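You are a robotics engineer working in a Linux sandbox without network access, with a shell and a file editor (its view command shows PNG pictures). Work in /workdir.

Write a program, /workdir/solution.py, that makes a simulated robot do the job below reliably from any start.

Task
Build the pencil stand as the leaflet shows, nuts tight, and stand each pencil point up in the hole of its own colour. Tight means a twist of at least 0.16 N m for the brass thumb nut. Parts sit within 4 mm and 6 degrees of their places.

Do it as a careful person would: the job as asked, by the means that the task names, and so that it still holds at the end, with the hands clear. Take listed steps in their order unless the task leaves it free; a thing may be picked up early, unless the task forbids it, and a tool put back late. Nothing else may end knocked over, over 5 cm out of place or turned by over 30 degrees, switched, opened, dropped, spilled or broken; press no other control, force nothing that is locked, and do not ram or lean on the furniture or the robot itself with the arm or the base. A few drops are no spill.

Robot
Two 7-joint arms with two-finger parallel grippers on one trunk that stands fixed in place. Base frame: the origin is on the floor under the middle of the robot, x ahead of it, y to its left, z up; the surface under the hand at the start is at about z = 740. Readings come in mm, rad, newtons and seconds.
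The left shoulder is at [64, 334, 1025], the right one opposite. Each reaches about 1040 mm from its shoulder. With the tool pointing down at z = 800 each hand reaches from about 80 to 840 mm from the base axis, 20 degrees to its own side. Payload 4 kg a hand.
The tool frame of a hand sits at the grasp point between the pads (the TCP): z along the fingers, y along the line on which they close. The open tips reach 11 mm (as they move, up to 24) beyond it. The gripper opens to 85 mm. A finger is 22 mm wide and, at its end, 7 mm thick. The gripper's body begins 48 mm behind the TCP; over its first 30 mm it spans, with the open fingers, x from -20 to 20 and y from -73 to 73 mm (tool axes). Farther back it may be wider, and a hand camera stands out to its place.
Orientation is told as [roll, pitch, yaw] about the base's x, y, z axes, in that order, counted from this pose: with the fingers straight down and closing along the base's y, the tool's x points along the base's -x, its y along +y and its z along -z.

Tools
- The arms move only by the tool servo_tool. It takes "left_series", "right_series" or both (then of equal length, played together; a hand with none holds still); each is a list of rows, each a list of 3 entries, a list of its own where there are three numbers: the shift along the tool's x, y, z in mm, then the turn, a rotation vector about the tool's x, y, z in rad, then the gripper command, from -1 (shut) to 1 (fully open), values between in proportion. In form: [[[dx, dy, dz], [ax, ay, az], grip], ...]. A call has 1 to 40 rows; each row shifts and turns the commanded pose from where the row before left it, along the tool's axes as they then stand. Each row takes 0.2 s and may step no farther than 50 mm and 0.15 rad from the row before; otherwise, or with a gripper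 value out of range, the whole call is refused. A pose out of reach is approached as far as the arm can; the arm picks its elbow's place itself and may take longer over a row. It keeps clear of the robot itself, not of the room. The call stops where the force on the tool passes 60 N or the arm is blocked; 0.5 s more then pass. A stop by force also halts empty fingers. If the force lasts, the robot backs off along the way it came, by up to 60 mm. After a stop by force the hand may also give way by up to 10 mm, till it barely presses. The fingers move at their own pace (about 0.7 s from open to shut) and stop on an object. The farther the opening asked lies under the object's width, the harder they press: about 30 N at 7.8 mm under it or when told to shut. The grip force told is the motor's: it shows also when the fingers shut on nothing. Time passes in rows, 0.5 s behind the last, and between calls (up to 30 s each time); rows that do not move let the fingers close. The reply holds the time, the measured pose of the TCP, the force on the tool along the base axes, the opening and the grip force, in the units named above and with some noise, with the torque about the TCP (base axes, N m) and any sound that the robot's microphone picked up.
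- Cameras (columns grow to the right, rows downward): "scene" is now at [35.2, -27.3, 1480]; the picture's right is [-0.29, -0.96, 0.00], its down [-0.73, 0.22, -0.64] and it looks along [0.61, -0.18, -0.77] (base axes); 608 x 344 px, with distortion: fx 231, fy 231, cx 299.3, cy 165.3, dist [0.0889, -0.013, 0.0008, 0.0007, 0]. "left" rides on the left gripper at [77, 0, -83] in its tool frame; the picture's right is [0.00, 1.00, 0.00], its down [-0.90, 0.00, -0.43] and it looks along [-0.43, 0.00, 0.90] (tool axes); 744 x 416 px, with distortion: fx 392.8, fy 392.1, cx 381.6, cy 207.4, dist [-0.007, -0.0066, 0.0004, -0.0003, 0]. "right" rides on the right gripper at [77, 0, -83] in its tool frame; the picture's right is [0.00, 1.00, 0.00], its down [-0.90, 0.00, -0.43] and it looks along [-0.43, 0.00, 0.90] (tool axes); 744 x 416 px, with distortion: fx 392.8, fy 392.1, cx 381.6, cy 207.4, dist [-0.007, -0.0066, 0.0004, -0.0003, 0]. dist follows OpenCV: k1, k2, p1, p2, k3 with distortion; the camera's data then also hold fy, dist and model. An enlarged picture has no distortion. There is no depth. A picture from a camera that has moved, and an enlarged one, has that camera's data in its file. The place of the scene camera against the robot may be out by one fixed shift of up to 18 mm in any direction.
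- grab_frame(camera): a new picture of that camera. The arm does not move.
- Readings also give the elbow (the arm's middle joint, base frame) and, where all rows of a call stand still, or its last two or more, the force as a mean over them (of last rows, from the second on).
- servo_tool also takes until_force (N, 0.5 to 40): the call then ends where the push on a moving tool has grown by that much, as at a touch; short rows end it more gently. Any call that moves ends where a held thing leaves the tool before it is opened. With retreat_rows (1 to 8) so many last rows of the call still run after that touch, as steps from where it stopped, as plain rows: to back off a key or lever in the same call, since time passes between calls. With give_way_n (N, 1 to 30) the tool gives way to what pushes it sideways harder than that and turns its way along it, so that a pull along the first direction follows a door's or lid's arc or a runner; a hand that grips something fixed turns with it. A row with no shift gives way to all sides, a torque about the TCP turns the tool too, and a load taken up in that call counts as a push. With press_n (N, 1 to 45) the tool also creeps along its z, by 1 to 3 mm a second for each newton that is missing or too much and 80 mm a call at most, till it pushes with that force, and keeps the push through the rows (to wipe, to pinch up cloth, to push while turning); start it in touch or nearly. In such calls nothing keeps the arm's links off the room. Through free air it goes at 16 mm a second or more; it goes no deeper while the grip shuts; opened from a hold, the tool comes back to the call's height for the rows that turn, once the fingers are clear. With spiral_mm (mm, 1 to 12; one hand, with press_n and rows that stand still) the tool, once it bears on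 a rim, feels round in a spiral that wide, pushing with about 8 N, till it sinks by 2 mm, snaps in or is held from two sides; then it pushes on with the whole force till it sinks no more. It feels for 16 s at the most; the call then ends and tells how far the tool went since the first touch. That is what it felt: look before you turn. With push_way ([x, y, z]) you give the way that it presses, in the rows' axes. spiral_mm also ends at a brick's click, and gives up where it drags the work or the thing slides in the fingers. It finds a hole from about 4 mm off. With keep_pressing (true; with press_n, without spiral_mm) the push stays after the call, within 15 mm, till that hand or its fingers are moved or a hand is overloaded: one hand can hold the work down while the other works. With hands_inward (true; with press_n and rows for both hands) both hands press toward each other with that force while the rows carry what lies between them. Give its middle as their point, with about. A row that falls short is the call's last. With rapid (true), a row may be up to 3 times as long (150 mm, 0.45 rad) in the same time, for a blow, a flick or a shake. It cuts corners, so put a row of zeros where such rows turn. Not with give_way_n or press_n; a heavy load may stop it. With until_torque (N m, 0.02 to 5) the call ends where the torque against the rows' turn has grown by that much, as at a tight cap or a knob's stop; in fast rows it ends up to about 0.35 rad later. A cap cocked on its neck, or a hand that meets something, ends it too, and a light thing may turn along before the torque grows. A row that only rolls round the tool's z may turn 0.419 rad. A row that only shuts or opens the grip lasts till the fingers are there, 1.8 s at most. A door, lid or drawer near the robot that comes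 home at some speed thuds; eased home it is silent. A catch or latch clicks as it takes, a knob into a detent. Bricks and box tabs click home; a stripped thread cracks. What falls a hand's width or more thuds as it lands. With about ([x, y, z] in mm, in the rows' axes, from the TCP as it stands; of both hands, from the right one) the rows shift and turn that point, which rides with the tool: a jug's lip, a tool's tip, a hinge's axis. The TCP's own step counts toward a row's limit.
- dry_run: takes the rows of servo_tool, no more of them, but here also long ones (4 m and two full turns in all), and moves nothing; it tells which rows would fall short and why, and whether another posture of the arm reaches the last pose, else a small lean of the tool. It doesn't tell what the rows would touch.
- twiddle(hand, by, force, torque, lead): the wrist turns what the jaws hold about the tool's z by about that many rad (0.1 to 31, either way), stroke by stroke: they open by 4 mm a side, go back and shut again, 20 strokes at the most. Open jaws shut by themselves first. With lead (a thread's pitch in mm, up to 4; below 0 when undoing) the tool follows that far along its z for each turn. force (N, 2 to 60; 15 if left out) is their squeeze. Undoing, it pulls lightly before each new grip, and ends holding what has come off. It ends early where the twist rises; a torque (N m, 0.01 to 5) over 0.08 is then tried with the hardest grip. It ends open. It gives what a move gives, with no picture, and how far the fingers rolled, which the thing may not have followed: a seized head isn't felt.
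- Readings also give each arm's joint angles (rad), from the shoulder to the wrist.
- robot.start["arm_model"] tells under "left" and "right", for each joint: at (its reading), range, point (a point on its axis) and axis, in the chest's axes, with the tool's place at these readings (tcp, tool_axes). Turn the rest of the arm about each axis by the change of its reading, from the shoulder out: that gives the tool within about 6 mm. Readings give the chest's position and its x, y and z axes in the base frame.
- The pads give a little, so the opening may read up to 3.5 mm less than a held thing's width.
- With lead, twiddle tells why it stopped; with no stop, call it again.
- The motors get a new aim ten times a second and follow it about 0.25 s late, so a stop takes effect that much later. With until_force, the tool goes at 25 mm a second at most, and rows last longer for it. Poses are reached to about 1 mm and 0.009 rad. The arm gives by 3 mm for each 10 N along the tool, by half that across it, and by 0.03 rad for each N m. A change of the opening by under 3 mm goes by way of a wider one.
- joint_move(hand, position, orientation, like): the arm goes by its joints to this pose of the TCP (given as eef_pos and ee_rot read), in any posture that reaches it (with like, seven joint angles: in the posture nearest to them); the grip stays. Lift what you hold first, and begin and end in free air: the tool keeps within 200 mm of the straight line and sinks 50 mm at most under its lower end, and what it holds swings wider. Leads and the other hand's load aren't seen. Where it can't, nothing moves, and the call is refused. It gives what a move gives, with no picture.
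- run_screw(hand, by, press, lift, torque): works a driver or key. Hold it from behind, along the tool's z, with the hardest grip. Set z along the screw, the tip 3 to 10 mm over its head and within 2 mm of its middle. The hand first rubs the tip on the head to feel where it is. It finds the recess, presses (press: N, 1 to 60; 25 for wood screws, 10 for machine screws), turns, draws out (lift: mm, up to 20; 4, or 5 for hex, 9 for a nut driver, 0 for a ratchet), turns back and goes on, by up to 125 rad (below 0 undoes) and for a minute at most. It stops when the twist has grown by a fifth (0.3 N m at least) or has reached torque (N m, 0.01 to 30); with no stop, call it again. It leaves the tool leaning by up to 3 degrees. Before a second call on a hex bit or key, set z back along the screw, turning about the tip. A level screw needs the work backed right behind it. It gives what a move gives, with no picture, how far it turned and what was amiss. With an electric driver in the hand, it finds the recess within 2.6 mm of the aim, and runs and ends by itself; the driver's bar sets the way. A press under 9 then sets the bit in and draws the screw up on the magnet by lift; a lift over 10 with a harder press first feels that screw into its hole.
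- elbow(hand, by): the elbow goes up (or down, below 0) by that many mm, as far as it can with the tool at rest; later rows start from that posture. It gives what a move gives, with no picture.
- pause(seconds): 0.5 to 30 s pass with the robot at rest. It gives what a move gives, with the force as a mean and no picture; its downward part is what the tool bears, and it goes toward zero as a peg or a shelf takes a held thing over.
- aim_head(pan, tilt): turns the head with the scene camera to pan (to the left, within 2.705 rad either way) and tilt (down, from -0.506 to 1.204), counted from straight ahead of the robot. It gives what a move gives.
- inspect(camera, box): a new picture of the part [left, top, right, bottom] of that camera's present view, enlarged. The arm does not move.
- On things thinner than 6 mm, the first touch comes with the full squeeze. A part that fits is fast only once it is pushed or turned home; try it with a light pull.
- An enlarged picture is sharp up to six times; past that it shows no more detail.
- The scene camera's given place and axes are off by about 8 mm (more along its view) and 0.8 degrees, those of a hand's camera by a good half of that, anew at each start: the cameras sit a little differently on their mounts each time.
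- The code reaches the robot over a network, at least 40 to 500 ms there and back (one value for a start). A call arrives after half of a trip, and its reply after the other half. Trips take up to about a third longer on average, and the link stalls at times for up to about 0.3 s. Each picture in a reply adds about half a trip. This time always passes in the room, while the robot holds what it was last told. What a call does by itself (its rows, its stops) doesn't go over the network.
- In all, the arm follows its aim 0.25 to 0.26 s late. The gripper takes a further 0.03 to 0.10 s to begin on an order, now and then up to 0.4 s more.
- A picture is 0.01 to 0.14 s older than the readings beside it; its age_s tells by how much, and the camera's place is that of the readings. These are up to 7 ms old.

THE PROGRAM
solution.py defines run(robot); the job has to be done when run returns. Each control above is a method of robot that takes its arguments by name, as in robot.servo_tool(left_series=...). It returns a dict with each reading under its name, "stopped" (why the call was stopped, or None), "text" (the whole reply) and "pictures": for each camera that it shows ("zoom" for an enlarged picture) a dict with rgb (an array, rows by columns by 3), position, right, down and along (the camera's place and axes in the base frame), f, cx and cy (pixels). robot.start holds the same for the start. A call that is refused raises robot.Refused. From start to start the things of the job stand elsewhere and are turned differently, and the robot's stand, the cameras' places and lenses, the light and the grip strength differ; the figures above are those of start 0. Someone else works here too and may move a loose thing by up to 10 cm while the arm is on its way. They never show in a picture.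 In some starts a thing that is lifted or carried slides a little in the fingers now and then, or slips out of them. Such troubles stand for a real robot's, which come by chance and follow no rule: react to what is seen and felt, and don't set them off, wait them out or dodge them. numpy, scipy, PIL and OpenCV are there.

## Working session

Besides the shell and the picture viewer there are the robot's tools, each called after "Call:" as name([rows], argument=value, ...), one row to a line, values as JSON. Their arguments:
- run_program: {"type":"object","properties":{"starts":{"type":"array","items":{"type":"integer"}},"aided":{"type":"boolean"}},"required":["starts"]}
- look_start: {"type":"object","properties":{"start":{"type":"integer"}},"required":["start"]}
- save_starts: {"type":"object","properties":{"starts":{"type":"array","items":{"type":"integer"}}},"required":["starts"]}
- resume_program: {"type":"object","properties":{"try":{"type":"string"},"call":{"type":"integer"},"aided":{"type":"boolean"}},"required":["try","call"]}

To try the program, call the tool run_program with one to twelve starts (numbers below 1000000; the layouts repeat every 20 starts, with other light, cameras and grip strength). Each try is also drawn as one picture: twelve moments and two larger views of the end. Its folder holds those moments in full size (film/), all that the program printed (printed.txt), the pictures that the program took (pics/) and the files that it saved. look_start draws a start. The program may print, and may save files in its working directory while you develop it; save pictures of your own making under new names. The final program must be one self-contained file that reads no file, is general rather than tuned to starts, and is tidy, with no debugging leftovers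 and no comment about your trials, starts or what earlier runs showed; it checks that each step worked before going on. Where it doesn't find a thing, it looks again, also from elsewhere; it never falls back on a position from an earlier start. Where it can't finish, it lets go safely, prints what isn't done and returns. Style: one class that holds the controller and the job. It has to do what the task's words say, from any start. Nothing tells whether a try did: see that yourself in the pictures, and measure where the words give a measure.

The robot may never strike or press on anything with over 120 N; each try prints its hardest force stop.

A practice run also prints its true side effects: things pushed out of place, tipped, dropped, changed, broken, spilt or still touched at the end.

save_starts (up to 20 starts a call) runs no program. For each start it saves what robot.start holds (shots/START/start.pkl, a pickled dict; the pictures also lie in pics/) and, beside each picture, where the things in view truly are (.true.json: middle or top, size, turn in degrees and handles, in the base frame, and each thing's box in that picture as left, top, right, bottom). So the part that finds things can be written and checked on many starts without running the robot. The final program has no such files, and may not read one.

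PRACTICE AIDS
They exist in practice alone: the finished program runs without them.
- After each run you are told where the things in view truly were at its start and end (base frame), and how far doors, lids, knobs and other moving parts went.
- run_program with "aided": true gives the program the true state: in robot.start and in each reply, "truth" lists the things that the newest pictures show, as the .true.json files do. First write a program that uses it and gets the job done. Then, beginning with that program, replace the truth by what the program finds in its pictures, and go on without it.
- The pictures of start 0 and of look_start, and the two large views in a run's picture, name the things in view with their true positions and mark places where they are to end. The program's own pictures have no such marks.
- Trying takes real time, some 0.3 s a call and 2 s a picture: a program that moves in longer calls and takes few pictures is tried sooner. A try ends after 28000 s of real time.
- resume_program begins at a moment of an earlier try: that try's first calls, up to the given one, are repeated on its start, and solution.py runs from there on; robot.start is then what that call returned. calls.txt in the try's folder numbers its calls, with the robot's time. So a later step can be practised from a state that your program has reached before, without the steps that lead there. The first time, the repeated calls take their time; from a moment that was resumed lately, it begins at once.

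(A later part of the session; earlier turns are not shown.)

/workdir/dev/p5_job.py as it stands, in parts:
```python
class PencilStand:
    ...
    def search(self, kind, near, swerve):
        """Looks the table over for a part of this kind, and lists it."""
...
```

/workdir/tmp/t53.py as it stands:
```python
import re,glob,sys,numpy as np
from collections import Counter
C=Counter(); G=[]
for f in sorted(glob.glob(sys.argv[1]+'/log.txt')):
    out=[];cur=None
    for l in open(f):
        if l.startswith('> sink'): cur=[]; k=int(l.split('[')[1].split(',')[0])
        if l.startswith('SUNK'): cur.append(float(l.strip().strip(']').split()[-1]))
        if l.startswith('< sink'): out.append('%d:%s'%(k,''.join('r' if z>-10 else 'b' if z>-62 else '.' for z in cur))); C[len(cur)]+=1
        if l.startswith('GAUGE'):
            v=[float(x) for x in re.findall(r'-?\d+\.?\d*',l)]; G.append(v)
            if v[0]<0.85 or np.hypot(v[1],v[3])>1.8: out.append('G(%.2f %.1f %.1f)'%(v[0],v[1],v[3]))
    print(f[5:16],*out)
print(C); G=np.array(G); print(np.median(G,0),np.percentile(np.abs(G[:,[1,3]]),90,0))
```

View /workdir/runs/025_start72/film.png

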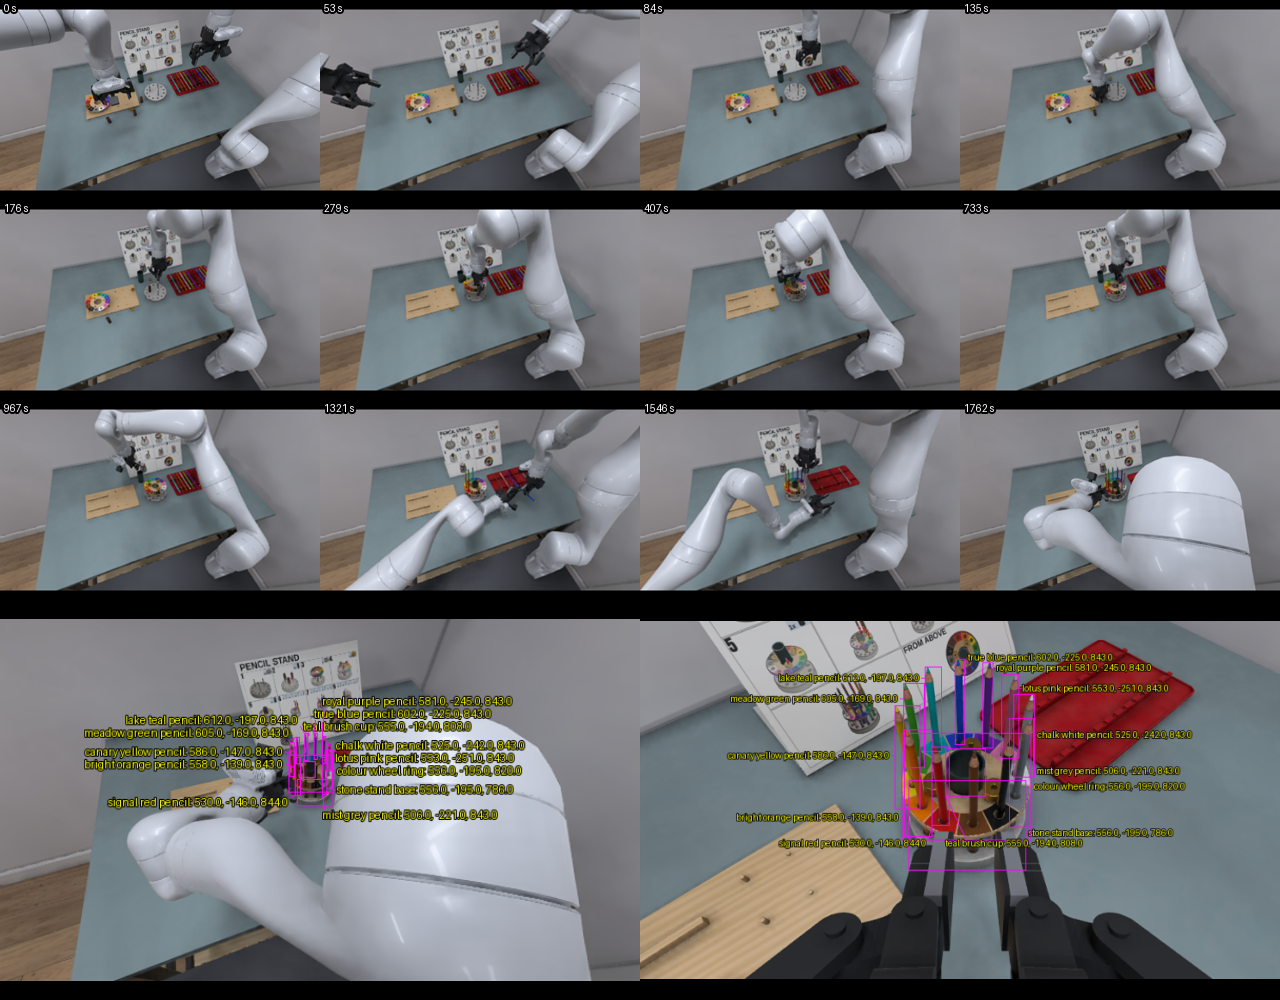

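```bash
cd /workdir; python3 tmp/t53.py 'runs/024_*'; for r in 72 73; do grep -E '^(> sink|ABOVE|SUNK|GAUGE|STAND)' runs/025_start$r/log.txt | awk '/GAUGE/{p=1} p' | cut -c1-70 | tr '\n' ' ' | sed 's/GAUGE/\nGAUGE/g; s/R(z=[^S]*ABOVE/ A/g; s/ABOVE/A/g; s/SUNK/S/g; s/  */ /g'; echo; done
```

```text
024_start60 0:. 1:rbb. 2:. 3:. 4:r. 5:. 6:. 7:. G(0.68 -0.2 -1.5) 8:. 9:r. 10:. 11:r.
024_start61 G(1.00 -0.3 -2.9) 0:. G(1.00 -0.1 -2.1) 1:. 2:. 3:. 4:. 5:. 6:. G(1.00 0.0 -1.8) 7:r. G(0.78 -0.3 -1.7) 8:. 9:. 10:. G(1.00 -0.5 -2.5) 11:b.
024_start62 G(1.00 -0.6 -2.4) 0:. 1:. 2:r. 3:rb. 4:. 5:. 6:. 7:. G(0.72 0.3 -1.1) 8:rr. 9:b. G(1.00 -0.2 2.2) 10:. 11:r.
024_start63 G(1.00 0.1 -2.7) 0:. 1:. G(1.00 -0.0 -1.9) 2:. 3:. 4:b. 5:. 6:. 7:. 8:r. 9:rrr. 10:r. 11:.
024_start64 G(1.00 1.0 -2.5) 0:. 1:rrr. G(1.00 0.4 -2.9) 2:r. 3:rrr. 4:. G(1.00 1.1 -2.5) 5:r. 6:r. 7:rrr. G(0.84 1.5 0.5) 8:rrr. 9:rrr. 10:r. 11:.
024_start65 0:rrr. 1:rrrrrr 1:bbb. G(1.00 0.9 -2.9) 2:b. 3:rrr. 4:. G(1.00 1.3 -2.4) 5:rr. 6:. 7:rbb. 8:rrr. 9:. G(1.00 0.2 -2.2) 10:. 11:.
024_start66 0:. 1:. 2:rr. 3:. 4:r. 5:. G(1.00 -0.0 -2.1) 6:. 7:. G(0.74 0.4 -1.0) 8:. 9:. 10:b. 11:.
024_start67 0:. 1:r. 2:r. 3:. 4:. 5:. 6:. 7:. 8:r. 9:. 10:. 11:.
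024_start68 0:r. 1:r. 2:. 3:. 4:. 5:rrr. 6:rrrr. 7:.. G(0.73 0.5 -0.1) 8:. 9:. G(1.00 -0.9 2.4) 10:. 11:rrrrrr 11:rrrr.
024_start69 0:r. 1:. 2:. 3:. 4:r. 5:. 6:r. 7:. G(0.84 0.2 -1.2) 8:. 9:. G(1.00 -0.1 2.9) 10:. 11:.
024_start70 0:r. 1:rrrrr. G(1.00 0.9 -3.5) 2:rrr. 3:r. 4:. G(1.00 0.8 -3.2) 5:r. 6:rrr. 7:rrr. 8:..b... G(0.82 -1.5 3.8) 8:. 9:rrrrrr G(1.00 0.8 -12.9) 9:bbbbbb G(0.73 -1.0 1.6) 9:bbbbbb
024_start71
Counter({1: 76, 2: 30, 4: 16, 6: 7, 3: 4, 5: 2})
[ 1.    0.05  0.   -0.62  0.08  0.   -0.62] [0.97  2.406]

GAUGE 1.0 [0.54 0. 0.05] [0.08 0. 0.05] STAND 0.55 [-0.01 -0.53 -0. 0.09] > sink [0, A [ 0.12 -0.05 14.8 ] S [0.09 0.58 0.41] A [-0.09 -0.3 6.4 ] S [ 0.81 -0.9 -67.9 ] 
GAUGE 1.0 [0.34 0. 0.98] [0.2 0. 0.98] STAND 0.6 [ 0.28 0.35 -0. 0.06] > sink [1, A [ 0.34 0.22 12.5 ] S [-0.84 0.51 -0.1 ] A [-1.01 -0.57 6.38] S [ -0.39 -0.74 -67.91] 
GAUGE 1.0 [ 0.27 0. -1.78] [ 0.24 0. -1.78] STAND 0.58 [ 0.04 -0.23 0. -0.02] > sink [2, A [ 0.6 1.76 14.25] S [-1.12 2.45 -0.74] A [-1.05 -0.58 5.7 ] S [ 0.74 0.59 -67.8 ] 
GAUGE 0.93 [0.63 0. 1.05] [0.33 0. 1.05] STAND 0.56 [ 0.22 -0.53 -0. -0.07] > sink [3, A [ 0.61 0.39 12.79] S [ 2.29 -0.1 -0.61] A [-0.17 0.07 5.7 ] S [-0.81 0.33 -0.1 ] A [ 0.53 -0.93 6.2 ] S [ 0.23 -1.13 -0.2 ] A [ 0.85 -0.17 5.81] S [ 0.83 0.65 -67.89] 
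GAUGE 1.0 [0.39 0. 0.24] [0.31 0. 0.24] STAND 0.59 [-0.28 -0.25 -0. -0.35] > sink [4, A [ 0.48 -0.48 13.26] S [ 1.67 1.1 -0.44] A [0.86 0.12 5.8 ] S [-1.23 -0.42 0.1 ] A [ 0.71 -0.85 6.2 ] S [ 0.11 -0.85 0.1 ] A [-0.26 0.54 6.39] S [-0.92 0.65 0.09] A [0.78 0.45 5.8 ] S [ 0.49 -1.56 -67.89] 
GAUGE 0.98 [ 0.5 0. -1.61] [ 0.68 0. -1.61] STAND 0.6 [ 0.26 0.52 -0. 0.1 ] > sink [5, A [-0.14 0.65 12.96] S [ 1.05 0.68 -1.83] A [-0.26 0.97 6.51] S [ 0.24 2.07 -0.09] A [-0.78 -0.97 5.59] S [ -0.47 -0.23 -67.99] 
GAUGE 1.0 [0.25 0. 1.14] [0.13 0. 1.14] STAND 0.58 [ 0.08 0.02 0. -0.08] > sink [6, A [-0.33 0.11 12.16] S [ 0.35 -1.15 -0.54] A [-0.34 0.64 6.19] S [ -0.45 -0.13 -67.81] 
GAUGE 1.0 [0.58 0. 0.63] [0.52 0. 0.63] STAND 0.61 [-0.64 -0.82 -0. 0.11] > sink [7, A [-0.21 -0.31 12.43] S [0.37 2.2 0.03] A [-0.12 0.32 5.7 ] S [ 0.05 0.86 -67.99] 
GAUGE 0.65 [0.68 0. 0.28] [0.6 0. 0.28] STAND 0.59 [-0.45 0.04 -0. 0.3 ] > sink [8, A [-0.74 -0.3 13.38] S [ 0.16 -0.6 -0.22] A [1.12 1.12 4.91] S [-0.38 0.72 0.01] A [-0.28 0.45 6.4 ] S [-0.88 -1.05 -0.2 ] A [1.11 0.6 5.8 ] S [-0.18 0.06 -0.1 ] A [-0.65 1.04 5.9 ] S [ 1.86 0.2 -59.2 ] A [ 0.57 0.8 -53.7 ] S [ -0.52 2.64 -59.79] A [ -0.46 -1.14 -54.2 ] S [ -0.75 -0.74 -68. ] 
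GAUGE 0.92 [ 0.22 0. -0.2 ] [ 0.29 0. -0.2 ] STAND 0.62 [-0.17 -0.06 -0. -0.17] > sink [9, A [-0.05 0.2 13.32] S [ 2.73 0.9 -0.88] A [1.04 0.61 5.9 ] S [ 0.38 -0.22 0. ] A [0.71 0.13 6.61] S [ 0.66 -0.04 -59.3 ] A [ 0.38 -0.36 -53.3 ] S [ -0.23 0.96 -67.7 ] 
GAUGE 1.0 [-0.3 0. 0.53] [-0.2 0. 0.53] STAND 0.55 [-0.26 0.95 -0. 0.35] > sink [10, A [-0.38 -0.04 11.78] S [-0.2 0.57 -0.22] A [-0.61 -0.15 5.8 ] S [ 0.55 -0.6 -68. ] 
GAUGE 1.0 [ 0.86 0. -0.36] [ 0.74 0. -0.36] STAND 0.61 [-0.49 0.53 0. -0.18] > sink [11, A [ 0.37 0.06 12.76] S [-0.03 -0.74 -0.44] A [0.16 0.15 6.51] S [-0.12 0.4 0.21] A [ 0.06 -0.55 6.01] S [ -0.28 -0.76 -67.9 ] 

GAUGE 1.0 [-0.42 0. 0.06] [-0.77 0. 0.06] STAND 0.52 [ 0.31 0.51 -0. -0.01] > sink [0, A [ 0.23 1.14 12.76] S [-0.48 0.54 -0.04] A [-0.03 -0.1 6.3 ] S [ -0.56 -0.65 -67.89] 
GAUGE 1.0 [-0.71 0. -1.12] [-0.89 0. -1.12] STAND 0.6 [ 0.08 0.58 -0. 0.2 ] > sink [1, A [-0.37 -0.02 13.33] S [ 0.17 -0.1 -0.77] A [0.02 0.5 6.2 ] S [ -0.31 0.28 -67.8 ] 
GAUGE 1.0 [ 0.07 0. -1.51] [-0.33 0. -1.51] STAND 0.59 [-0.48 0.1 -0. 0.09] > sink [2, A [-0.62 -0.55 12.57] S [-0.29 -1.61 -1.13] A [0.42 0.96 5.59] S [ 0.64 0.72 -68.01] 
GAUGE 1.0 [-0.31 0. -0.53] [-0.75 0. -0.53] STAND 0.56 [ 0.2 -0.07 0. 0.02] > sink [3, A [-0.53 0.02 12.52] S [-1.18 0.37 -0.58] A [-0.25 0.07 6.3 ] S [ 0.51 -0.67 -67.8 ] 
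GAUGE 1.0 [-0.8 0. -2.06] [-1.42 0. -2.06] STAND 0.59 [ 0.44 -0.7 -0. -0.19] > sink [4, A [-0.08 -0.25 13.47] S [-1.31 -0.27 -0.73] A [ 0.43 -0.26 5.7 ] S [ -0.5 -0.68 -68.1 ] 
GAUGE 1.0 [-0.21 0. -0.53] [-0.29 0. -0.53] STAND 0.6 [-0.75 -0.29 -0. 0.24] > sink [5, A [ 0.72 0.25 13.35] S [ 1.12 -0.85 -0.35] A [-0.24 -0.68 6.6 ] S [ -0.34 -0.58 -68. ] 
GAUGE 1.0 [-0.39 0. -0.87] [-0.68 0. -0.88] STAND 0.56 [ 0.47 0.02 -0. -0.32] > sink [6, A [ 0.15 0.91 12.71] S [ 0.24 -0.69 -0.81] A [0.67 0.48 5.91] S [ 0.78 0.58 -0.19] A [ 0.01 -1.15 6. ] S [ 0.37 0.58 -0.39] A [-0.12 -0.48 5.3 ] S [-0.32 -0.28 -0.2 ] A [ 0.06 -0.35 6.11] S [-0.74 -0.16 -1.8 ] A [0.13 0.02 4.1 ] S [ 0.44 -0.59 -0. ] A [0. 0.07 5.11] S [ -0.1 0.55 -68.19] 
GAUGE 1.0 [ 0.08 0. -1.1 ] [-0.55 0. -1.11] STAND 0.56 [-0.07 0.21 -0. 0.05] > sink [7, A [ 0.18 -0.01 13.32] S [ 0.28 -0.31 -0.88] A [-0.25 1.04 5.3 ] S [ 0.69 0.42 -68. ] 
GAUGE 0.85 [-0.53 0. -1.37] [-0.78 0. -1.37] STAND 0.54 [ 0.15 -0.26 0. -0.1 ] > sink [8, A [-0.81 0.53 12.79] S [ 0.59 -1.03 -1.22] A [-0.32 0.01 5.6 ] S [ 1.14 0.71 -68.1 ] 
GAUGE 0.89 [-0.12 0. -0.49] [-0.5 0. -0.49] STAND 0.55 [-0.32 -0.27 -0. 0.18] > sink [9, A [ 0. 0.13 12.73] S [ 1.31 -0.37 -1.07] A [-0.93 -0.16 5.8 ] S [ -0.43 0.04 -67.9 ] 
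GAUGE 1.0 [-0.19 0. 0.72] [-0.75 0. 0.72] STAND 0.51 [ 0.05 -0.16 -0. 0.14] > sink [10, A [-0.12 -0.17 12.59] S [0.5 0.49 0.19] A [-0.12 -0.98 5.7 ] S [ 0. -0.71 -67.8 ] 
GAUGE 1.0 [-0.21 0. -1.59] [-0.85 0. -1.58] STAND 0.63 [ 0.06 0.1 -0. -0.42] > sink [11, A [-0.34 0.74 13.35] S [ 0.06 0.24 -1.05] A [-0.88 -0.01 5.1 ] S [-0.2 -0.45 -0. ] A [-0.49 -0.34 6.5 ] S [ 1.09 -0.45 -0. ] A [0.71 1.17 6.7 ] S [ 0.51 0.87 -0. ] A [-0.59 -0.82 5.41] S [ 0.22 -0.65 -0.09] A [-0.53 0.59 5.61] S [ 0.27 1.05 -68. ] 
```

```bash
cd /workdir; grep -n -B8 '^! calibrate' runs/025_start72/log.txt | cut -c1-420; grep -n 'SEEN <.*pencil' runs/025_start7*/log.txt | cut -c1-250
```

```text
20-  #10 t=0.0 inspect {'camera': 'right', 'box': [0, 0, 744, 416]} {'0.98 times; it has an f, cx and cy of its own': ''}
21-  #11 t=20.6 servo_tool {'left_series': 12} left p=[497.4, 550.2, 1053.7] F=[0.1, 0.4, -0.8] T=[0.05, 0.04, -0.01] w=85.1 ff=0.2 j=[0.0, 0.5, 0.9, 1.4, -0.4, 1.4, 1.0] 
22-      miss [-2.6  0.2 -6.3] [ 1.31 -4.02  0.12]
23-  #12 t=26.2 servo_tool {'right_series': 19} right p=[584.8, -281.1, 882.2] F=[-0.8, 0.0, 0.4] T=[-0.01, -0.01, -0.03] w=85.2 ff=0.1 j=[2.4, -1.5, 1.4, 1.2, 0.9, 1.6, 1.3] 
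24-      miss [-0.5   0.09 -2.51] [ 3.14  2.44 -1.32]
25-  #13 t=0.0 inspect {'camera': 'right', 'box': [148, 35, 616, 296]} {'1.58 times; it has an f, cx and cy of its own': ''}
26-  #14 t=32.5 servo_tool {'right_series': 20} right p=[547.8, -144.0, 883.8] F=[0.1, 0.3, 0.0] T=[0.0, -0.02, 0.0] w=85.2 ff=0.1 j=[3.1, -1.2, 1.7, 1.4, 1.4, 1.8, -2.4] {'right hand out of reach, approached as far as the arm can': 'row 18 (row 18: joint 1 at its end (1 is at the shoulder); short by 15.0 mm and 0.122 rad)'}
27-      miss [ 15.1  -48.19  -0.91] [336.07 186.17 149.26]
28:! calibrate a hand was stopped on its way: right hand out of reach, approached as far as the arm can
runs/025_start72/log.txt:624:SEEN <redpencil [ 592.6 -519.8  760. ] [1.    0.024 0.   ] 0.46> 0.75 [ 0.15  0.37 -0.  ] 0.055334225 [<redpencil [ 590.6 -519.9  760. ] [1.    0.024 0.   ] 0.46>, 0.77]
runs/025_start72/log.txt:719:SEEN <orangepencil [ 591.  -396.1  760. ] [1.    0.021 0.   ] 0.62> 0.39 [-0.49 -0.59 -0.  ] 0.23459004 [<orangepencil [ 578.  -396.4  760. ] [-1.    -0.021 -0.   ] 0.62>, 0.46]
runs/025_start72/log.txt:800:SEEN <yellowpencil [ 596.3 -597.8  760. ] [-1.    -0.024  0.   ] 0.57> 1.0 [-1.33 -2.58  0.  ] 0.14201279 [<yellowpencil [ 595.3 -597.8  760. ] [-1.    -0.024  0.   ] 0.57>, 0.45]
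runs/025_start72/log.txt:885:SEEN <greenpencil [ 590.5 -443.8  760. ] [ 1.     0.023 -0.   ] 0.62> 0.32 [-0.03  1.43  0.  ] 0.7987878 [<greenpencil [ 582.5 -444.   760. ] [-1.    -0.023  0.   ] 0.62>, 0.26]
runs/025_start72/log.txt:986:SEEN <tealpencil [ 590.2 -344.7  760. ] [ 1.    0.02 -0.  ] 0.43> 0.95 [0.33 1.09 0.  ] 0.1375789 [<tealpencil [ 587.2 -344.8  760. ] [ 1.    0.02 -0.  ] 0.43>, 0.79]
runs/025_start72/log.txt:1091:SEEN <bluepencil [ 595.7 -545.9  760. ] [-1.    -0.024 -0.   ] 0.68> 0.83 [-0.14 -0.78  0.  ] 0.0740395 [<bluepencil [ 592.7 -545.9  760. ] [-1.    -0.024 -0.   ] 0.68>, 0.47]
runs/025_start72/log.txt:1188:SEEN <purplepencil [ 590.8 -471.6  760. ] [1.    0.022 0.   ] 0.72> 0.78 [-0.06 -1.35  0.  ] 0.13124397 [<purplepencil [ 588.8 -471.6  760. ] [1.    0.022 0.   ] 0.72>, 0.86]
runs/025_start72/log.txt:1271:SEEN <pinkpencil [ 595.3 -621.6  760. ] [1.    0.027 0.   ] 0.61> 0.75 [-1.24 -1.31 -0.  ] 0.049960416 [<pinkpencil [ 594.3 -621.7  760. ] [1.    0.027 0.   ] 0.61>, 0.72]
runs/025_start72/log.txt:1358:SEEN <whitepencil [ 594.3 -420.4  760. ] [ 1.     0.023 -0.   ] 0.7> 0.22 [0.26 0.1  0.  ] 0.1981819 [<whitepencil [ 589.3 -420.5  760. ] [ 1.     0.023 -0.   ] 0.7>, 0.44]
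runs/025_start72/log.txt:1394:SEEN <whitepencil [ 591.6 -423.8  760. ] [ 1.     0.022 -0.   ] 0.68> 0.76 [-1.55 -0.05  0.  ] 0.07000428 [<whitepencil [ 591.6 -423.8  760. ] [ 1.     0.022 -0.   ] 0.68>, 0.61]
runs/025_start72/log.txt:1527:SEEN <greypencil [ 592.3 -573.   760. ] [ 1.    0.02 -0.  ] 0.68> 0.95 [-0.34  0.1   0.  ] 0.06898164 [<greypencil [ 591.3 -573.1  760. ] [ 1.    0.02 -0.  ] 0.68>, 0.64]
runs/025_start72/log.txt:1622:SEEN <blackpencil [ 592.  -496.8  760. ] [-1.    -0.019 -0.   ] 0.52> 0.71 [ 0.89  2.39 -0.  ] 0.076155595 [<blackpencil [ 592.  -496.8  760. ] [-1.    -0.019 -0.   ] 0.52>, 0.45]
runs/025_start72/log.txt:1711:SEEN <brownpencil [ 592.7 -372.9  760. ] [ 1.    0.02 -0.  ] 0.52> 0.74 [0.44 0.99 0.  ] 0.05946662 [<brownpencil [ 590.7 -373.   760. ] [ 1.    0.02 -0.  ] 0.52>, 0.71]
runs/025_start73/log.txt:777:SEEN <redpencil [ 619.  -626.4  760. ] [ 0.999 -0.041  0.   ] 0.41> 0.76 [-0.75 -0.02 -0.  ] 0.0450829 [<redpencil [ 616.  -626.3  760. ] [ 0.999 -0.041  0.   ] 0.41>, 0.77]
runs/025_start73/log.txt:866:SEEN <orangepencil [ 626.7 -501.8  760. ] [ 0.999 -0.041  0.   ] 0.57> 0.89 [ 0.54  0.06 -0.  ] 0.10617792 [<orangepencil [ 623.7 -501.7  760. ] [ 0.999 -0.041  0.   ] 0.57>, 0.79]
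runs/025_start73/log.txt:947:SEEN <yellowpencil [ 617.4 -701.8  760. ] [-0.999  0.045  0.   ] 0.61> 0.97 [-2.54 -0.19  0.  ] 0.043070138 [<yellowpencil [ 616.4 -701.8  760. ] [-0.999  0.045  0.   ] 0.61>, 0.46]
runs/025_start73/log.txt:1028:SEEN <greenpencil [ 621.9 -551.7  760. ] [ 0.999 -0.041  0.   ] 0.74> 0.98 [-0.17 -0.17  0.  ] 0.037849043 [<greenpencil [ 618.9 -551.6  760. ] [ 0.999 -0.041  0.   ] 0.74>, 0.76]
runs/025_start73/log.txt:1113:SEEN <tealpencil [ 628.6 -451.7  760. ] [ 0.999 -0.041 -0.   ] 0.55> 0.9 [-0.23  0.42  0.  ] 0.05564248 [<tealpencil [ 625.6 -451.6  760. ] [ 0.999 -0.041 -0.   ] 0.55>, 0.79]
runs/025_start73/log.txt:1196:SEEN <bluepencil [ 619.8 -651.7  760. ] [-0.999  0.043  0.   ] 0.6> 1.0 [-1.44 -0.12  0.  ] 0.032350555 [<bluepencil [ 618.8 -651.7  760. ] [-0.999  0.043  0.   ] 0.6>, 0.44]
runs/025_start73/log.txt:1277:SEEN <purplepencil [ 621.  -576.8  760. ] [ 0.999 -0.041  0.   ] 0.81> 0.94 [ 0.03 -0.2  -0.  ] 0.07661625 [<purplepencil [ 619.  -576.7  760. ] [ 0.999 -0.041  0.   ] 0.81>, 0.84]
runs/025_start73/log.txt:1396:SEEN <pinkpencil [ 615.9 -726.3  760. ] [ 0.999 -0.042  0.   ] 0.61> 0.91 [-0.89 -0.08  0.  ] 0.05918833 [<pinkpencil [ 613.9 -726.3  760. ] [ 0.999 -0.042  0.   ] 0.61>, 0.71]
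runs/025_start73/log.txt:1477:SEEN <whitepencil [ 625.9 -527.   760. ] [ 0.999 -0.041 -0.   ] 0.72> 0.89 [-1.22 -0.07  0.  ] 0.032647032 [<whitepencil [ 624.9 -527.   760. ] [ 0.999 -0.041 -0.   ] 0.72>, 0.61]
runs/025_start73/log.txt:1558:SEEN <greypencil [ 616.1 -676.4  760. ] [ 0.999 -0.041  0.   ] 0.82> 1.0 [-0.65 -0.24 -0.  ] 0.030596998 [<greypencil [ 614.1 -676.4  760. ] [ 0.999 -0.041  0.   ] 0.82>, 0.66]
runs/025_start73/log.txt:1641:SEEN <blackpencil [ 620.  -601.6  760. ] [-0.999  0.042  0.   ] 0.5> 0.95 [-0.05  0.37 -0.  ] 0.051698323 [<blackpencil [ 617.  -601.4  760. ] [-0.999  0.042  0.   ] 0.5>, 0.34]
runs/025_start73/log.txt:1722:SEEN <brownpencil [ 629.4 -477.3  760. ] [ 0.999 -0.038 -0.   ] 0.43> 0.7 [-0.21 -0.26  0.  ] 0.040132143 [<brownpencil [ 627.4 -477.2  760. ] [ 0.999 -0.038 -0.   ] 0.43>, 0.62]
```

```bash
cd /workdir; cat dev/p3b_pencils.py; grep -n 'LOOK OVER' runs/025*/log.txt | awk '{printf "%s %s; ", $3,$4}'
```

```text
# Pencils. The axis of a pencil runs toward its point.

def keyed(view, colour):
    """The view made ready for a pencil of this colour: for a pale one, the table and its shadows are painted over."""
    colours = (balanced(view) + 2) / (TABLE_COLOUR + 2)
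    tint = np.linalg.norm(np.log(colours[..., ::2] / colours[..., 1:2]), axis=-1, keepdims=True)
    table = np.clip((0.055 - tint) / 0.025, 0, 1) * (colour in ("white", "grey"))
    return altered(view, image=view.image * (1 - table) + table * KEY_COLOUR / view.camera.gain)


def find_bars(view, centre, half):
    """Level bars about as wide and as long as a pencil, best first."""
    grid = floor_plan(centre, norm(np.broadcast_to(half, 2)), 1.5)
    pixels = project(view, grid)
    shown = shows(view, pixels) * np.all(np.abs(grid - centre)[..., :2] < half, -1)
    plan = np.dstack([sample(balanced(view), pixels), shown]).astype(np.float32)
    size, middle = plan.shape[1::-1], (len(plan) - 1) / 2
    peaks = []
    for angle in range(0, 180, 3):
        turned = cv2.blur(cv2.warpAffine(plan, cv2.getRotationMatrix2D((middle, middle), angle, 1), size), (21, 3))
        near, far = [np.sqrt(cv2.transform(cv2.pow(np.roll(turned, -k, 0) - turned, 2), np.float32([[1, 1, 1, 0]])))
                     for k in (5, 10)]
        ridge = np.maximum(np.minimum(near, np.roll(near, 5, 0)) - 0.4 * np.roll(far, 5, 0), 0) * (turned[..., 3] > 0.9)
        score = cv2.blur(ridge / (ridge + 12), (101, 1))
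        for row, column in np.argwhere((score > 0.3) & (score == cv2.dilate(score, np.ones((9, 61))))):
            along = level(rad(angle))
            at = centre + 1.5 * ((column - middle) * along + (row - middle) * np.cross(UP, along))
            peaks.append(part_at("pencil", at, along, score=score[row, column]))
    bars = []
    for bar in sorted(peaks, key=lambda bar: -bar.score):
        if all(abs(bar.axis @ other.axis) < 0.9 or distance_to(other, bar.at) > 4 for other in bars):
            bars.append(bar)
    return bars[:24]


def colours_along(view, pencil, places, width=2.4):
    """The pencil's colour, less its shine, at these places (mm from its middle), and whether the view shows them."""
    side = width * unit(np.cross(pencil.axis, eye(view) - pencil.at))
    pixels = project(view, pencil.at + places[:, None, None] * pencil.axis + np.outer(np.linspace(-1, 1, 5), side))
    return np.percentile(sample(balanced(view), pixels), 35, axis=1), shows(view, pixels).all(1)


def lacquer_of(views, pencil):
    colours = np.vstack([colours[shown] for colours, shown in (colours_along(v, pencil, np.arange(-65.0, 65)) for v in views)])
    return np.median(colours, 0) if len(colours) else np.zeros(3)


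def colour_gap(a, b, brightness=0.4):
    """How much two colours differ, counting their brightness only in part."""
    d = np.log(np.add(a, 35) / np.add(b, 35))
    return np.linalg.norm(d - (1 - brightness) * d.mean(-1, keepdims=True), axis=-1)


def fit_ends(views, pencil, slide):
    """The pencil slid (by up to slide mm) and turned so that its paint ends and its bare wood lie as seen."""
    places, s = np.arange(-95.0 - slide, 96 + slide), np.arange(-95, 96)

    def likeness(colour, width, brightness, tolerance):
        seen = [colours_along(view, pencil, places, width) for view in views]
        total = sum(shown * np.clip(1.5 - colour_gap(colours, colour, brightness) / tolerance, 0, 1) for colours, shown in seen)
        return (total + 0.04) / (sum(shown for _, shown in seen) + 0.1)

    painted, wooden = likeness(pencil.lacquer, 2.2, 0.3, 0.26), likeness(WOOD, 1.4, 0.15, 0.17)
    ends = np.select([s < -87, s < -80, s < 68, s < 75, s < 82], [-1, 1, 0, 1, -1]) / 15
    cone = np.select([s < -88, s < 76, s < 81], [-0.5 / 7, 0, 1 / 5]) - 0.1 * (np.abs(s - 87) < 3)
    scores = np.array([np.correlate(painted, ends[::way]) + np.correlate(wooden, cone[::way]) for way in (1, -1)]) / 2
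    back, k = np.unravel_index(scores.argmax(), scores.shape)
    return altered(pencil, at=pencil.at + (k - slide) * pencil.axis, axis=(1 - 2 * back) * pencil.axis), scores.max()


def raised_to_fit(views, bar):
    """The bar, found in the first view, with its ends moved along that view's rays to where the others show it."""
    heights = TABLE + np.arange(4.0, 55, 2.0)
    butts, tips = [np.array([at_height(views[0], project(views[0], end_of(bar, side)), z) for z in heights]) for side in (-1, 1)]
    s = np.linspace(0.15, 0.85, 30)[:, None]
    lines = butts[:, None, None] * (1 - s) + tips[None, :, None] * s
    score = -0.003 * np.abs(heights[:, None] - heights) - 0.0005 * (heights[:, None] + heights)
    for view in views[1:]:
        side = unit(np.cross(bar.axis, eye(view) - bar.at))
        for offset, sign in ((-6.5, 1), (-2.3, -1), (2.3, -1), (6.5, 1)):
            colours = sample(balanced(view), project(view, lines + offset * side))
            score += sign * np.minimum(colour_gap(colours, bar.lacquer), 0.5).mean(-1)
    i, j = np.unravel_index(score.argmax(), score.shape)
    return altered(bar, at=(butts[i] + tips[j]) / 2, axis=unit(tips[j] - butts[i]))


def fit_pencil(views, pencil, shift, tilt, *slides):
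    """The pencil moved onto its edges and ends, with a score for how well the views bear it out."""
    for slide in slides:
        pencil = fit_part(views, altered(pencil, lacquer=lacquer_of(views, pencil)), shift, tilt, (3, 1.5))[0]
        pencil, ends = fit_ends(views, pencil, slide)
    pencil, share = fit_part(views, altered(pencil, lacquer=lacquer_of(views, pencil)), shift, tilt, (1.5, 1))
    return altered(pencil, score=share * ends * (ends > 0.55 or not looks_like("tray", pencil.lacquer)))


def at_rest(pencil):
    """A nearly level pencil, laid exactly on the table, the board or the tray's ribs, whichever is nearest."""
    height = min(TABLE + np.array([3.8, 11.8, 20.0]), key=lambda z: abs(pencil.at[2] - 1.5 - z))
    if abs(pencil.axis[2]) > 0.035 or abs(pencil.at[2] - 1.5 - height) > 3.5:
        return pencil
    return altered(pencil, at=np.r_[pencil.at[:2], height], axis=level(bearing(pencil.axis)))


def find_pencils(views, centre, half):
    """The lying pencils that the views show within half (mm) of centre, best first."""
    pencils = []
    for view in views:
        others = [other for other in views if other is not view]
        for bar in find_bars(view, np.r_[centre[:2], TABLE + 12], half):
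            if any(norm(project(view, bar.at) - pixels) < 4 for p in pencils if p.score > 0.6
                   for pixels in project(view, p.at + np.outer(np.arange(-40, 40), p.axis))):
                continue
            bar = fit_pencil([view], bar, (4, 4, 0.01), 0.04, 35)
            pencils.append(fit_pencil(views, raised_to_fit([view] + others, bar), 4, 0.04, 20))
    found = []
    for pencil in sorted(pencils, key=lambda pencil: -pencil.score):
        if pencil.score > 0.2 and all(distance_to(other, pencil.at) > 2 or abs(other.axis @ pencil.axis) < 0.9 for other in found):
            found.append(at_rest(pencil))
    return found


def name_pencils(pencils, colours, known):
    """Gives each of the colours to the pencil that matches it best, if any does; known ones keep theirs."""
    def mismatch(pencil, colour):
        stayed = any(other.colour == colour and norm(other.at - pencil.at) < 8 for other in known)
        return colour_gap(pencil.lacquer, LACQUERS[colour]) - 0.3 * pencil.score - 0.2 * stayed

    cost = np.minimum(np.reshape([mismatch(p, c) for p in pencils for c in colours], (len(pencils), len(colours))), 0.2)
    return [altered(pencils[i], colour=colours[j]) for i, j in zip(*linear_sum_assignment(cost)) if cost[i, j] < 0.2]


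def butt_beyond(view, pencil):
    """How far the pencil's flanks run on past the place of its butt."""
    beyond = np.arange(-45.0, 30)
    line = end_of(pencil, -1) - np.outer(beyond, pencil.axis)
    side = unit(np.cross(pencil.axis, eye(view) - pencil.at))
    strips = sample(balanced(view), project(view, line + np.multiply.outer([-5.5, -2.5, 5.5, 2.5], side)[:, None]))
    flanks = contrast(*strips[:2]) + contrast(*strips[2:])
    return beyond[np.cumsum(np.minimum(flanks / np.median(flanks[:30] + 1), 1) - 0.5).argmax()]


def fit_in_jaws(view, pencil, p, R):
    """The pencil that a hand at this pose holds, slid and swung between its pads onto the edges in the view."""
    def posed(x):
        return carried(pencil, np.array([x[0], 0, x[1]]), turn([0, x[2], 0]))

    def fitted(guess, *reaches):
        return fit_outline([view], lambda x, _: silhouette(carried(posed(x), p, R), eye(view)), guess, (3, 3, 0.04), reaches)

    x, _ = max((fitted([0, 0, angle], 5, 3, 1.5) for angle in np.linspace(-0.21, 0.21, 7)),
               key=lambda fit: fit[1] - abs(fit[0][2]))
    x, share = max((fitted([x[0], slide, x[2]], 2, 1) for slide in (0, x[1] + butt_beyond(view, carried(posed(x), p, R)))),
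                   key=lambda fit: fit[1] + 0.002 * fit[0][1])
    return posed(x), share
red 0.68; orange 0.67; yellow 0.57; green 0.52; teal 0.41; blue 0.44; purple 0.61; pink 0.84; white 0.79; grey 0.77; black 0.53; brown 0.61; red 0.59; orange 0.73; yellow 0.67; green 0.6; teal 0.5; blue 0.52; purple 0.51; pink 0.56; white 0.47; grey 0.8; black 0.5; brown 0.64; 
```

```bash
cd /workdir; sed -n 1,45p runs/025_start72/log.txt | grep -v miss | cut -c1-400; echo; for f in runs/024_*/log.txt runs/025_*/log.txt; do python3 - $f <<'E'
import re,sys
n=0;first=None
for l in open(sys.argv[1]):
    m=re.search(r'#(\d+).*right p=.*j=\[([^\]]*)\]',l)
    if m:
        j=[float(x) for x in m.group(2).split(',')]
        if j[1]<0 or j[5]<0: n+=1; first=first or []; first.append(int(m.group(1)))
print(sys.argv[1][5:16],n,first and first[:20])
E
done
```

```text
> attempt [base, 0, 0] 
> calibrate [] 
  #1 t=4.3 servo_tool {'left_series': 13, 'right_series': 13} left p=[480.7, 201.3, 1059.1] F=[-0.3, 1.2, -0.2] T=[-0.01, 0.02, 0.01] w=85.1 ff=0.1 j=[1.0, 0.4, 1.0, 1.5, -0.4, 1.5, 0.3] right p=[500.1, -431.1, 1060.1] F=[-0.3, 0.2, 0.1] T=[0.0, 0.04, -0.02] w=85.2 ff=0.1 j=[2.3, -0.4, 2.2, 1.4, 0.3, 1.4, -0.0] 
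  #2 t=8.0 servo_tool {'left_series': 12, 'right_series': 12} left p=[461.2, 243.4, 1034.9] F=[0.2, 0.5, 0.7] T=[0.0, 0.01, -0.03] w=85.1 ff=0.0 j=[-0.2, 0.4, 0.1, 1.6, -0.7, 1.5, 2.2] right p=[462.5, -383.4, 1033.6] F=[0.3, -0.9, 0.6] T=[-0.01, 0.01, 0.03] w=85.2 ff=0.0 j=[1.9, -1.2, 1.4, 1.4, 0.5, 1.6, 1.3] 
  #3 t=0.0 inspect {'camera': 'left', 'box': [0, 0, 744, 416]} {'0.98 times; it has an f, cx and cy of its own': ''}
  #4 t=0.0 inspect {'camera': 'right', 'box': [0, 0, 744, 416]} {'0.98 times; it has an f, cx and cy of its own': ''}
  #5 t=10.7 servo_tool {'left_series': 6, 'right_series': 6} left p=[503.8, 276.0, 1011.8] F=[0.3, -0.4, 0.7] T=[-0.02, 0.0, 0.01] w=85.1 ff=0.1 j=[-0.4, 0.4, 0.1, 1.8, -1.0, 1.3, 2.3] right p=[502.4, -414.9, 1012.2] F=[0.0, -0.5, 0.2] T=[0.0, 0.02, -0.02] w=85.2 ff=0.1 j=[1.7, -1.3, 1.4, 1.6, 0.5, 1.3, 1.1] 
  #6 t=0.0 inspect {'camera': 'left', 'box': [0, 0, 744, 416]} {'0.98 times; it has an f, cx and cy of its own': ''}
  #7 t=0.0 inspect {'camera': 'right', 'box': [0, 0, 744, 416]} {'0.98 times; it has an f, cx and cy of its own': ''}
  #8 t=16.2 servo_tool {'left_series': 15, 'right_series': 15} left p=[583.0, 113.1, 1079.8] F=[-0.1, 0.9, 0.6] T=[-0.02, -0.02, -0.01] w=85.1 ff=0.0 j=[0.6, 0.3, 0.5, 1.5, -0.5, 1.0, 1.1] right p=[568.0, -167.4, 1076.4] F=[-0.4, 0.7, 0.8] T=[-0.04, -0.02, 0.0] w=85.2 ff=0.1 j=[3.1, -0.5, 2.2, 1.5, 0.9, 1.3, -1.8] 
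  #9 t=0.0 inspect {'camera': 'left', 'box': [0, 0, 744, 416]} {'0.98 times; it has an f, cx and cy of its own': ''}
  #10 t=0.0 inspect {'camera': 'right', 'box': [0, 0, 744, 416]} {'0.98 times; it has an f, cx and cy of its own': ''}
  #11 t=20.6 servo_tool {'left_series': 12} left p=[497.4, 550.2, 1053.7] F=[0.1, 0.4, -0.8] T=[0.05, 0.04, -0.01] w=85.1 ff=0.2 j=[0.0, 0.5, 0.9, 1.4, -0.4, 1.4, 1.0] 
  #12 t=26.2 servo_tool {'right_series': 19} right p=[584.8, -281.1, 882.2] F=[-0.8, 0.0, 0.4] T=[-0.01, -0.01, -0.03] w=85.2 ff=0.1 j=[2.4, -1.5, 1.4, 1.2, 0.9, 1.6, 1.3] 
  #13 t=0.0 inspect {'camera': 'right', 'box': [148, 35, 616, 296]} {'1.58 times; it has an f, cx and cy of its own': ''}
  #14 t=32.5 servo_tool {'right_series': 20} right p=[547.8, -144.0, 883.8] F=[0.1, 0.3, 0.0] T=[0.0, -0.02, 0.0] w=85.2 ff=0.1 j=[3.1, -1.2, 1.7, 1.4, 1.4, 1.8, -2.4] {'right hand out of reach, approached as far as the arm can': 'row 18 (row 18: joint 1 at its end (1 is at the shoulder); short by 15.0 mm and 0.122 rad)'}
! calibrate a hand was stopped on its way: right hand out of reach, approached as far as the arm can
! attempt a hand was stopped on its way: right hand out of reach, approached as far as the arm can
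> attempt [base, 0, 1] 
> put_down [] 
  #15 t=33.8 servo_tool {'left_series': 3} left p=[500.1, 549.3, 1061.0] F=[1.1, -0.5, 0.2] T=[0.01, -0.01, -0.04] w=85.1 ff=0.0 j=[0.0, 0.5, 0.9, 1.4, -0.4, 1.4, 1.0] 
> swing_to [right, [ 500. -550. 1060.], R(z=[ 0.09  0.02 -1.  ],x=[0.98 0.17 0.09]), [-0.40, 0.45, 0, 1.30, 0, 1.30, 0]] 
  #16 t=34.7 servo_tool {'right_series': 7} right p=[547.6, -144.0, 892.1] F=[-0.2, -0.2, -0.5] T=[-0.02, 0.04, 0.0] w=85.2 ff=0.0 j=[3.1, -1.2, 1.7, 1.4, 1.4, 1.8, -2.4] {'right hand out of reach, approached as far as the arm can': 'row 1 (row 1: joint 1 at its end (1 is at the shoulder); short by 18.0 mm and 0.017 rad)'}
  #17 t=45.2 joint_move {'hand': 'right', 'position': [500.0, -550.0, 1060.0], 'orientation': [0.0, 0.0872664625997166, -2.96705972839036], 'like': [-0.4, 0.45, 0, 1.3, 0, 1.3, 0]} right p=[500.2, -549.7, 1060.3] F=[-0.6, 0.5, -0.3] T=[-0.03, 0.01, -0.03] w=85.2 ff=0.1 j=[-0.8, 0.4, -0.4, 1.3, 0.1, 1.4, 0.5] 
> calibrate [] 
  #18 t=48.3 servo_tool {'left_series': 8, 'right_series': 8} left p=[478.8, 199.9, 1060.5] F=[0.8, -0.4, 0.3] T=[-0.01, 0.0, 0.0] w=85.1 ff=0.1 j=[0.8, 0.4, 0.8, 1.5, -0.3, 1.4, 0.2] right p=[500.9, -430.5, 1060.5] F=[-0.5, 1.0, 0.0] T=[-0.03, 0.02, -0.05] w=85.2 ff=0.1 j=[-0.5, 0.4, -0.4, 1.4, 0.1, 1.4, 0.1] 
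  #19 t=52.7 servo_tool {'left_series': 12, 'right_series': 12} left p=[462.1, 244.7, 1036.3] F=[-0.3, 0.2, 0.3] T=[0.01, 0.01, -0.01] w=85.1 ff=0.0 j=[-0.4, 0.5, -0.2, 1.6, -0.6, 1.5, 2.2] right p=[460.8, -385.5, 1034.5] F=[-1.0, -1.5, -0.3] T=[-0.02, -0.01, -0.02] w=85.2 ff=0.1 j=[-1.2, 0.9, -1.3, 1.4, 0.1, 1.5, 1.7] 
  #20 t=0.0 inspect {'camera': 'left', 'box': [0, 0, 744, 416]} {'0.98 times; it has an f, cx and cy of its own': ''}

024_start60 1 [747]
024_start61 6 [336, 338, 340, 342, 343, 693]
024_start62 1 [687]
024_start63 1 [552]
024_start64 1 [673]
024_start65 1 [682]
024_start66 1 [620]
024_start67 1 [594]
024_start68 1 [643]
024_start69 1 [571]
024_start70 34 [1109, 1111, 1113, 1115, 1116, 1352, 1354, 1356, 1358, 1360, 1362, 1364, 1366, 1368, 1370, 1372, 1374, 1377, 1529, 1531]
024_start71 1 [383]
025_start72 8 [1, 2, 5, 8, 12, 14, 16, 693]
025_start73 1 [704]
```

```bash
cd /workdir; for r in 025_start72 025_start73 024_start60; do tail -30 runs/$r/log.txt | grep servo | cut -c1-250; done; grep -n -B12 -A3 '^! attempt' runs/025_start73/log.txt | grep -v miss | cut -c1-330
```

```text
  #686 t=1734.5 servo_tool {'right_series': 1} right p=[506.1, -166.4, 916.9] F=[0.3, -0.2, 0.0] T=[0.01, -0.03, -0.05] w=15.6 ff=0.1 j=[0.0, 0.6, -0.5, 1.6, 0.3, 1.1, 0.4] 
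  #687 t=1736.0 servo_tool {'right_series': 2} right p=[506.0, -164.8, 981.3] F=[0.6, -0.3, -0.7] T=[0.0, 0.02, 0.02] w=16.1 ff=0.1 j=[0.0, 0.5, -0.5, 1.5, 0.2, 1.2, 0.5] 
  #688 t=1738.5 servo_tool {'left_series': 9} left p=[369.2, -275.7, 1103.2] F=[-0.2, 0.6, 0.3] T=[0.04, -0.03, 0.0] w=44.3 ff=0.0 j=[0.7, 0.6, -0.3, 2.0, 0.4, -1.0, -0.1] 
  #690 t=1752.0 servo_tool {'right_series': 12} right p=[497.8, -551.9, 1061.6] F=[-0.6, -0.9, -0.8] T=[-0.03, -0.03, 0.05] w=16.1 ff=0.0 j=[-0.6, 0.4, -0.2, 1.3, 0.0, 1.4, 0.6] 
  #691 t=1755.2 servo_tool {'right_series': 12} right p=[450.1, -341.8, 1009.6] F=[-0.1, 0.0, 0.3] T=[-0.01, 0.02, -0.01] w=16.1 ff=0.1 j=[-1.5, 0.6, -1.0, 2.1, -0.8, 0.8, 2.2] 
  #693 t=1761.5 servo_tool {'right_series': 12} right p=[408.7, -80.1, 1008.1] F=[0.3, 0.1, -0.5] T=[-0.01, 0.0, -0.03] w=16.1 ff=0.1 j=[-1.6, -0.6, -2.6, 1.8, -2.4, -1.2, 1.0] 
  #697 t=2052.1 servo_tool {'right_series': 1} right p=[603.8, -319.0, 916.0] F=[-0.1, -0.4, -0.3] T=[-0.03, 0.0, -0.04] w=16.0 ff=0.0 j=[0.3, 0.7, 0.6, 1.4, -0.4, 1.2, -1.0] 
  #698 t=2053.7 servo_tool {'right_series': 3} right p=[603.8, -319.9, 981.2] F=[-0.7, -0.1, -0.2] T=[-0.02, -0.01, 0.0] w=16.0 ff=0.0 j=[0.3, 0.6, 0.6, 1.2, -0.4, 1.4, -1.1] 
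  #699 t=2056.5 servo_tool {'left_series': 9} left p=[369.3, -391.4, 1099.4] F=[0.5, -0.5, -0.5] T=[-0.02, 0.0, 0.0] w=44.3 ff=0.0 j=[1.0, 0.7, -0.2, 1.7, 0.3, -0.9, -0.1] 
  #701 t=2067.4 servo_tool {'right_series': 11} right p=[498.6, -548.9, 1059.4] F=[-0.3, -0.2, -0.6] T=[-0.06, -0.01, 0.02] w=16.0 ff=0.1 j=[-0.9, 0.5, -0.6, 1.3, 0.2, 1.4, 0.5] 
  #702 t=2070.8 servo_tool {'right_series': 11} right p=[522.0, -430.9, 1009.7] F=[1.0, 0.3, 0.3] T=[0.02, -0.01, 0.0] w=16.0 ff=0.1 j=[-1.6, 0.8, -1.3, 2.0, -0.4, 0.6, 1.7] 
  #704 t=2075.7 servo_tool {'right_series': 10} right p=[512.4, -192.2, 1009.9] F=[0.7, 0.9, 0.5] T=[0.02, -0.01, 0.02] w=16.0 ff=0.1 j=[0.2, 0.7, -1.0, 2.0, -1.7, -1.7, 0.7] 
  #740 t=1808.5 servo_tool {'right_series': 1} right p=[610.1, -267.1, 916.3] F=[-0.4, -0.3, -0.3] T=[0.01, -0.01, 0.0] w=15.7 ff=0.0 j=[0.1, 0.7, 0.1, 1.3, -0.0, 1.2, -0.1] 
  #741 t=1809.5 servo_tool {'right_series': 2} right p=[611.9, -266.5, 981.5] F=[-0.6, 0.5, 0.2] T=[0.03, -0.01, -0.03] w=15.8 ff=0.0 j=[0.1, 0.6, 0.1, 1.2, -0.0, 1.3, -0.1] 
  #742 t=1812.0 servo_tool {'left_series': 9} left p=[369.7, -296.0, 1100.1] F=[0.8, -0.1, -0.3] T=[-0.03, -0.03, -0.04] w=44.4 ff=0.0 j=[0.9, 0.6, -0.1, 2.0, 0.4, -1.1, -0.2] 
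  #744 t=1823.2 servo_tool {'right_series': 10} right p=[496.2, -548.0, 1061.3] F=[0.5, 0.7, -0.2] T=[0.0, 0.02, 0.03] w=15.4 ff=0.1 j=[-0.4, 0.4, 0.1, 1.3, -0.1, 1.4, 0.7] 
  #745 t=1827.0 servo_tool {'right_series': 12} right p=[502.0, -360.4, 1008.2] F=[0.1, 0.7, -0.3] T=[-0.02, -0.02, 0.02] w=15.4 ff=0.0 j=[-0.9, 0.4, -0.3, 2.0, -1.1, 1.1, 2.3] 
  #747 t=1833.8 servo_tool {'right_series': 10} right p=[449.0, -126.4, 1008.8] F=[0.2, 0.4, -0.1] T=[-0.05, -0.01, 0.02] w=15.4 ff=0.0 j=[0.5, 0.6, -0.9, 2.0, -1.8, -1.7, 0.6] 
279-HELD <nut [ 0.6  0.  23.9] [ 0.274  0.001 -0.962] 0.56>
280-> set_down [[<nut [410.  60. 749.] [0. 0. 1.] 0>]] 
281-  #117 t=310.0 servo_tool {'right_series': 10} right p=[408.5, 54.9, 812.9] F=[-0.4, 0.2, 0.2] T=[-0.04, 0.02, 0.01] w=23.9 ff=38.7 j=[1.1, 0.7, 0.4, 1.9, -0.7, 0.5, 0.7] 
283-  #118 t=313.9 servo_tool {'until_force': 3, 'right_series': 18} right p=[407.0, 53.7, 774.6] F=[0.3, -0.1, -0.1] T=[0.01, 0.02, 0.02] w=14.1 ff=38.3 j=[1.1, 0.7, 0.3, 1.9, -0.8, 0.3, 0.8] {'stopped': "stopped in row 15 (right hand): the force on the tool changed by as much as was asked; the commanded pose now lies on the ro
285-  #119 t=316.1 servo_tool {'right_series': 1} right p=[406.1, 54.2, 774.8] F=[-0.4, 0.5, -0.1] T=[0.02, 0.01, -0.02] w=31.5 ff=0.0 j=[1.1, 0.7, 0.3, 1.9, -0.8, 0.3, 0.8] 
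287-! set_down the nut slipped out of the right hand
288-! set_aside the nut slipped out of the right hand
289-! fit the nut slipped out of the right hand
290:! attempt the nut slipped out of the right hand
291-> attempt [nut, 0, 1] 
292-> put_down [] 
293-  #120 t=318.4 servo_tool {'left_series': 3} left p=[498.8, 551.2, 1060.5] F=[0.0, 0.1, 0.1] T=[-0.01, 0.02, 0.01] w=85.1 ff=0.2 j=[-0.8, 0.4, -0.4, 1.3, 0.1, 1.4, 0.5] 
--
479-  #200 t=0.0 inspect {'camera': 'right', 'box': [258, 96, 506, 235]} {'2.99 times; it has an f, cx and cy of its own': ''}
480-< find_parts [<nut [466.5 -45.2 750.3] [-0.007  0.032  0.999] 0.81>]
481-EXAMINED <nut [466.4 -45.2 750.2] [-0.  0.  1.] 0.59> 0.84 741.25 [1.00, 1.00, 1.00]
482-> gripping [<nut [466.4 -45.2 750. ] [-0.  0.  1.] 0.59>, [<nut [ 640.4 -335.5  834. ] [0. 0. 1.] 0>]] 
483-< gripping [[466.43 -45.2  769.86], R(z=[ 0. -0. -1.],x=[ 0.79  0.62 -0.  ]), 35.00, <nut [466.4 -45.2 750. ] [-0.  0.  1.] 0.59>]
484-> pick [<nut [466.4 -45.2 750. ] [-0.  0.  1.] 0.59>, [466.43 -45.2  769.86], R(z=[ 0. -0. -1.],x=[ 0.79  0.62 -0.  ]), 35.00, <nut [466.4 -45.2 750. ] [-0.  0.  1.] 0.59>] 
485-  #201 t=671.9 servo_tool {'right_series': 11} right p=[465.9, -46.0, 804.4] F=[1.0, 1.0, -0.1] T=[0.0, 0.02, 0.02] w=34.5 ff=0.0 j=[0.8, 0.7, 0.3, 1.7, -0.3, 0.8, 0.3] 
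487-  #202 t=0.0 inspect {'camera': 'right', 'box': [234, 149, 526, 312]} {'2.54 times; it has an f, cx and cy of its own': ''}
488-SEEN <nut [466.3 -45.1 750. ] [-0.  0.  1.] 0.59> 0.06 [-0.14  0.06  0.  ]
489-! pick the nut has moved
490-! fit the nut has moved
491:! attempt the nut has moved
492-> attempt [nut, 1, 1] 
493-> put_down [] 
494-  #203 t=673.9 servo_tool {'left_series': 1} left p=[499.3, 549.9, 1061.1] F=[-0.3, -0.2, 0.1] T=[-0.03, 0.0, 0.01] w=85.1 ff=0.1 j=[-0.7, 0.4, -0.4, 1.3, 0.1, 1.4, 0.6] 
```

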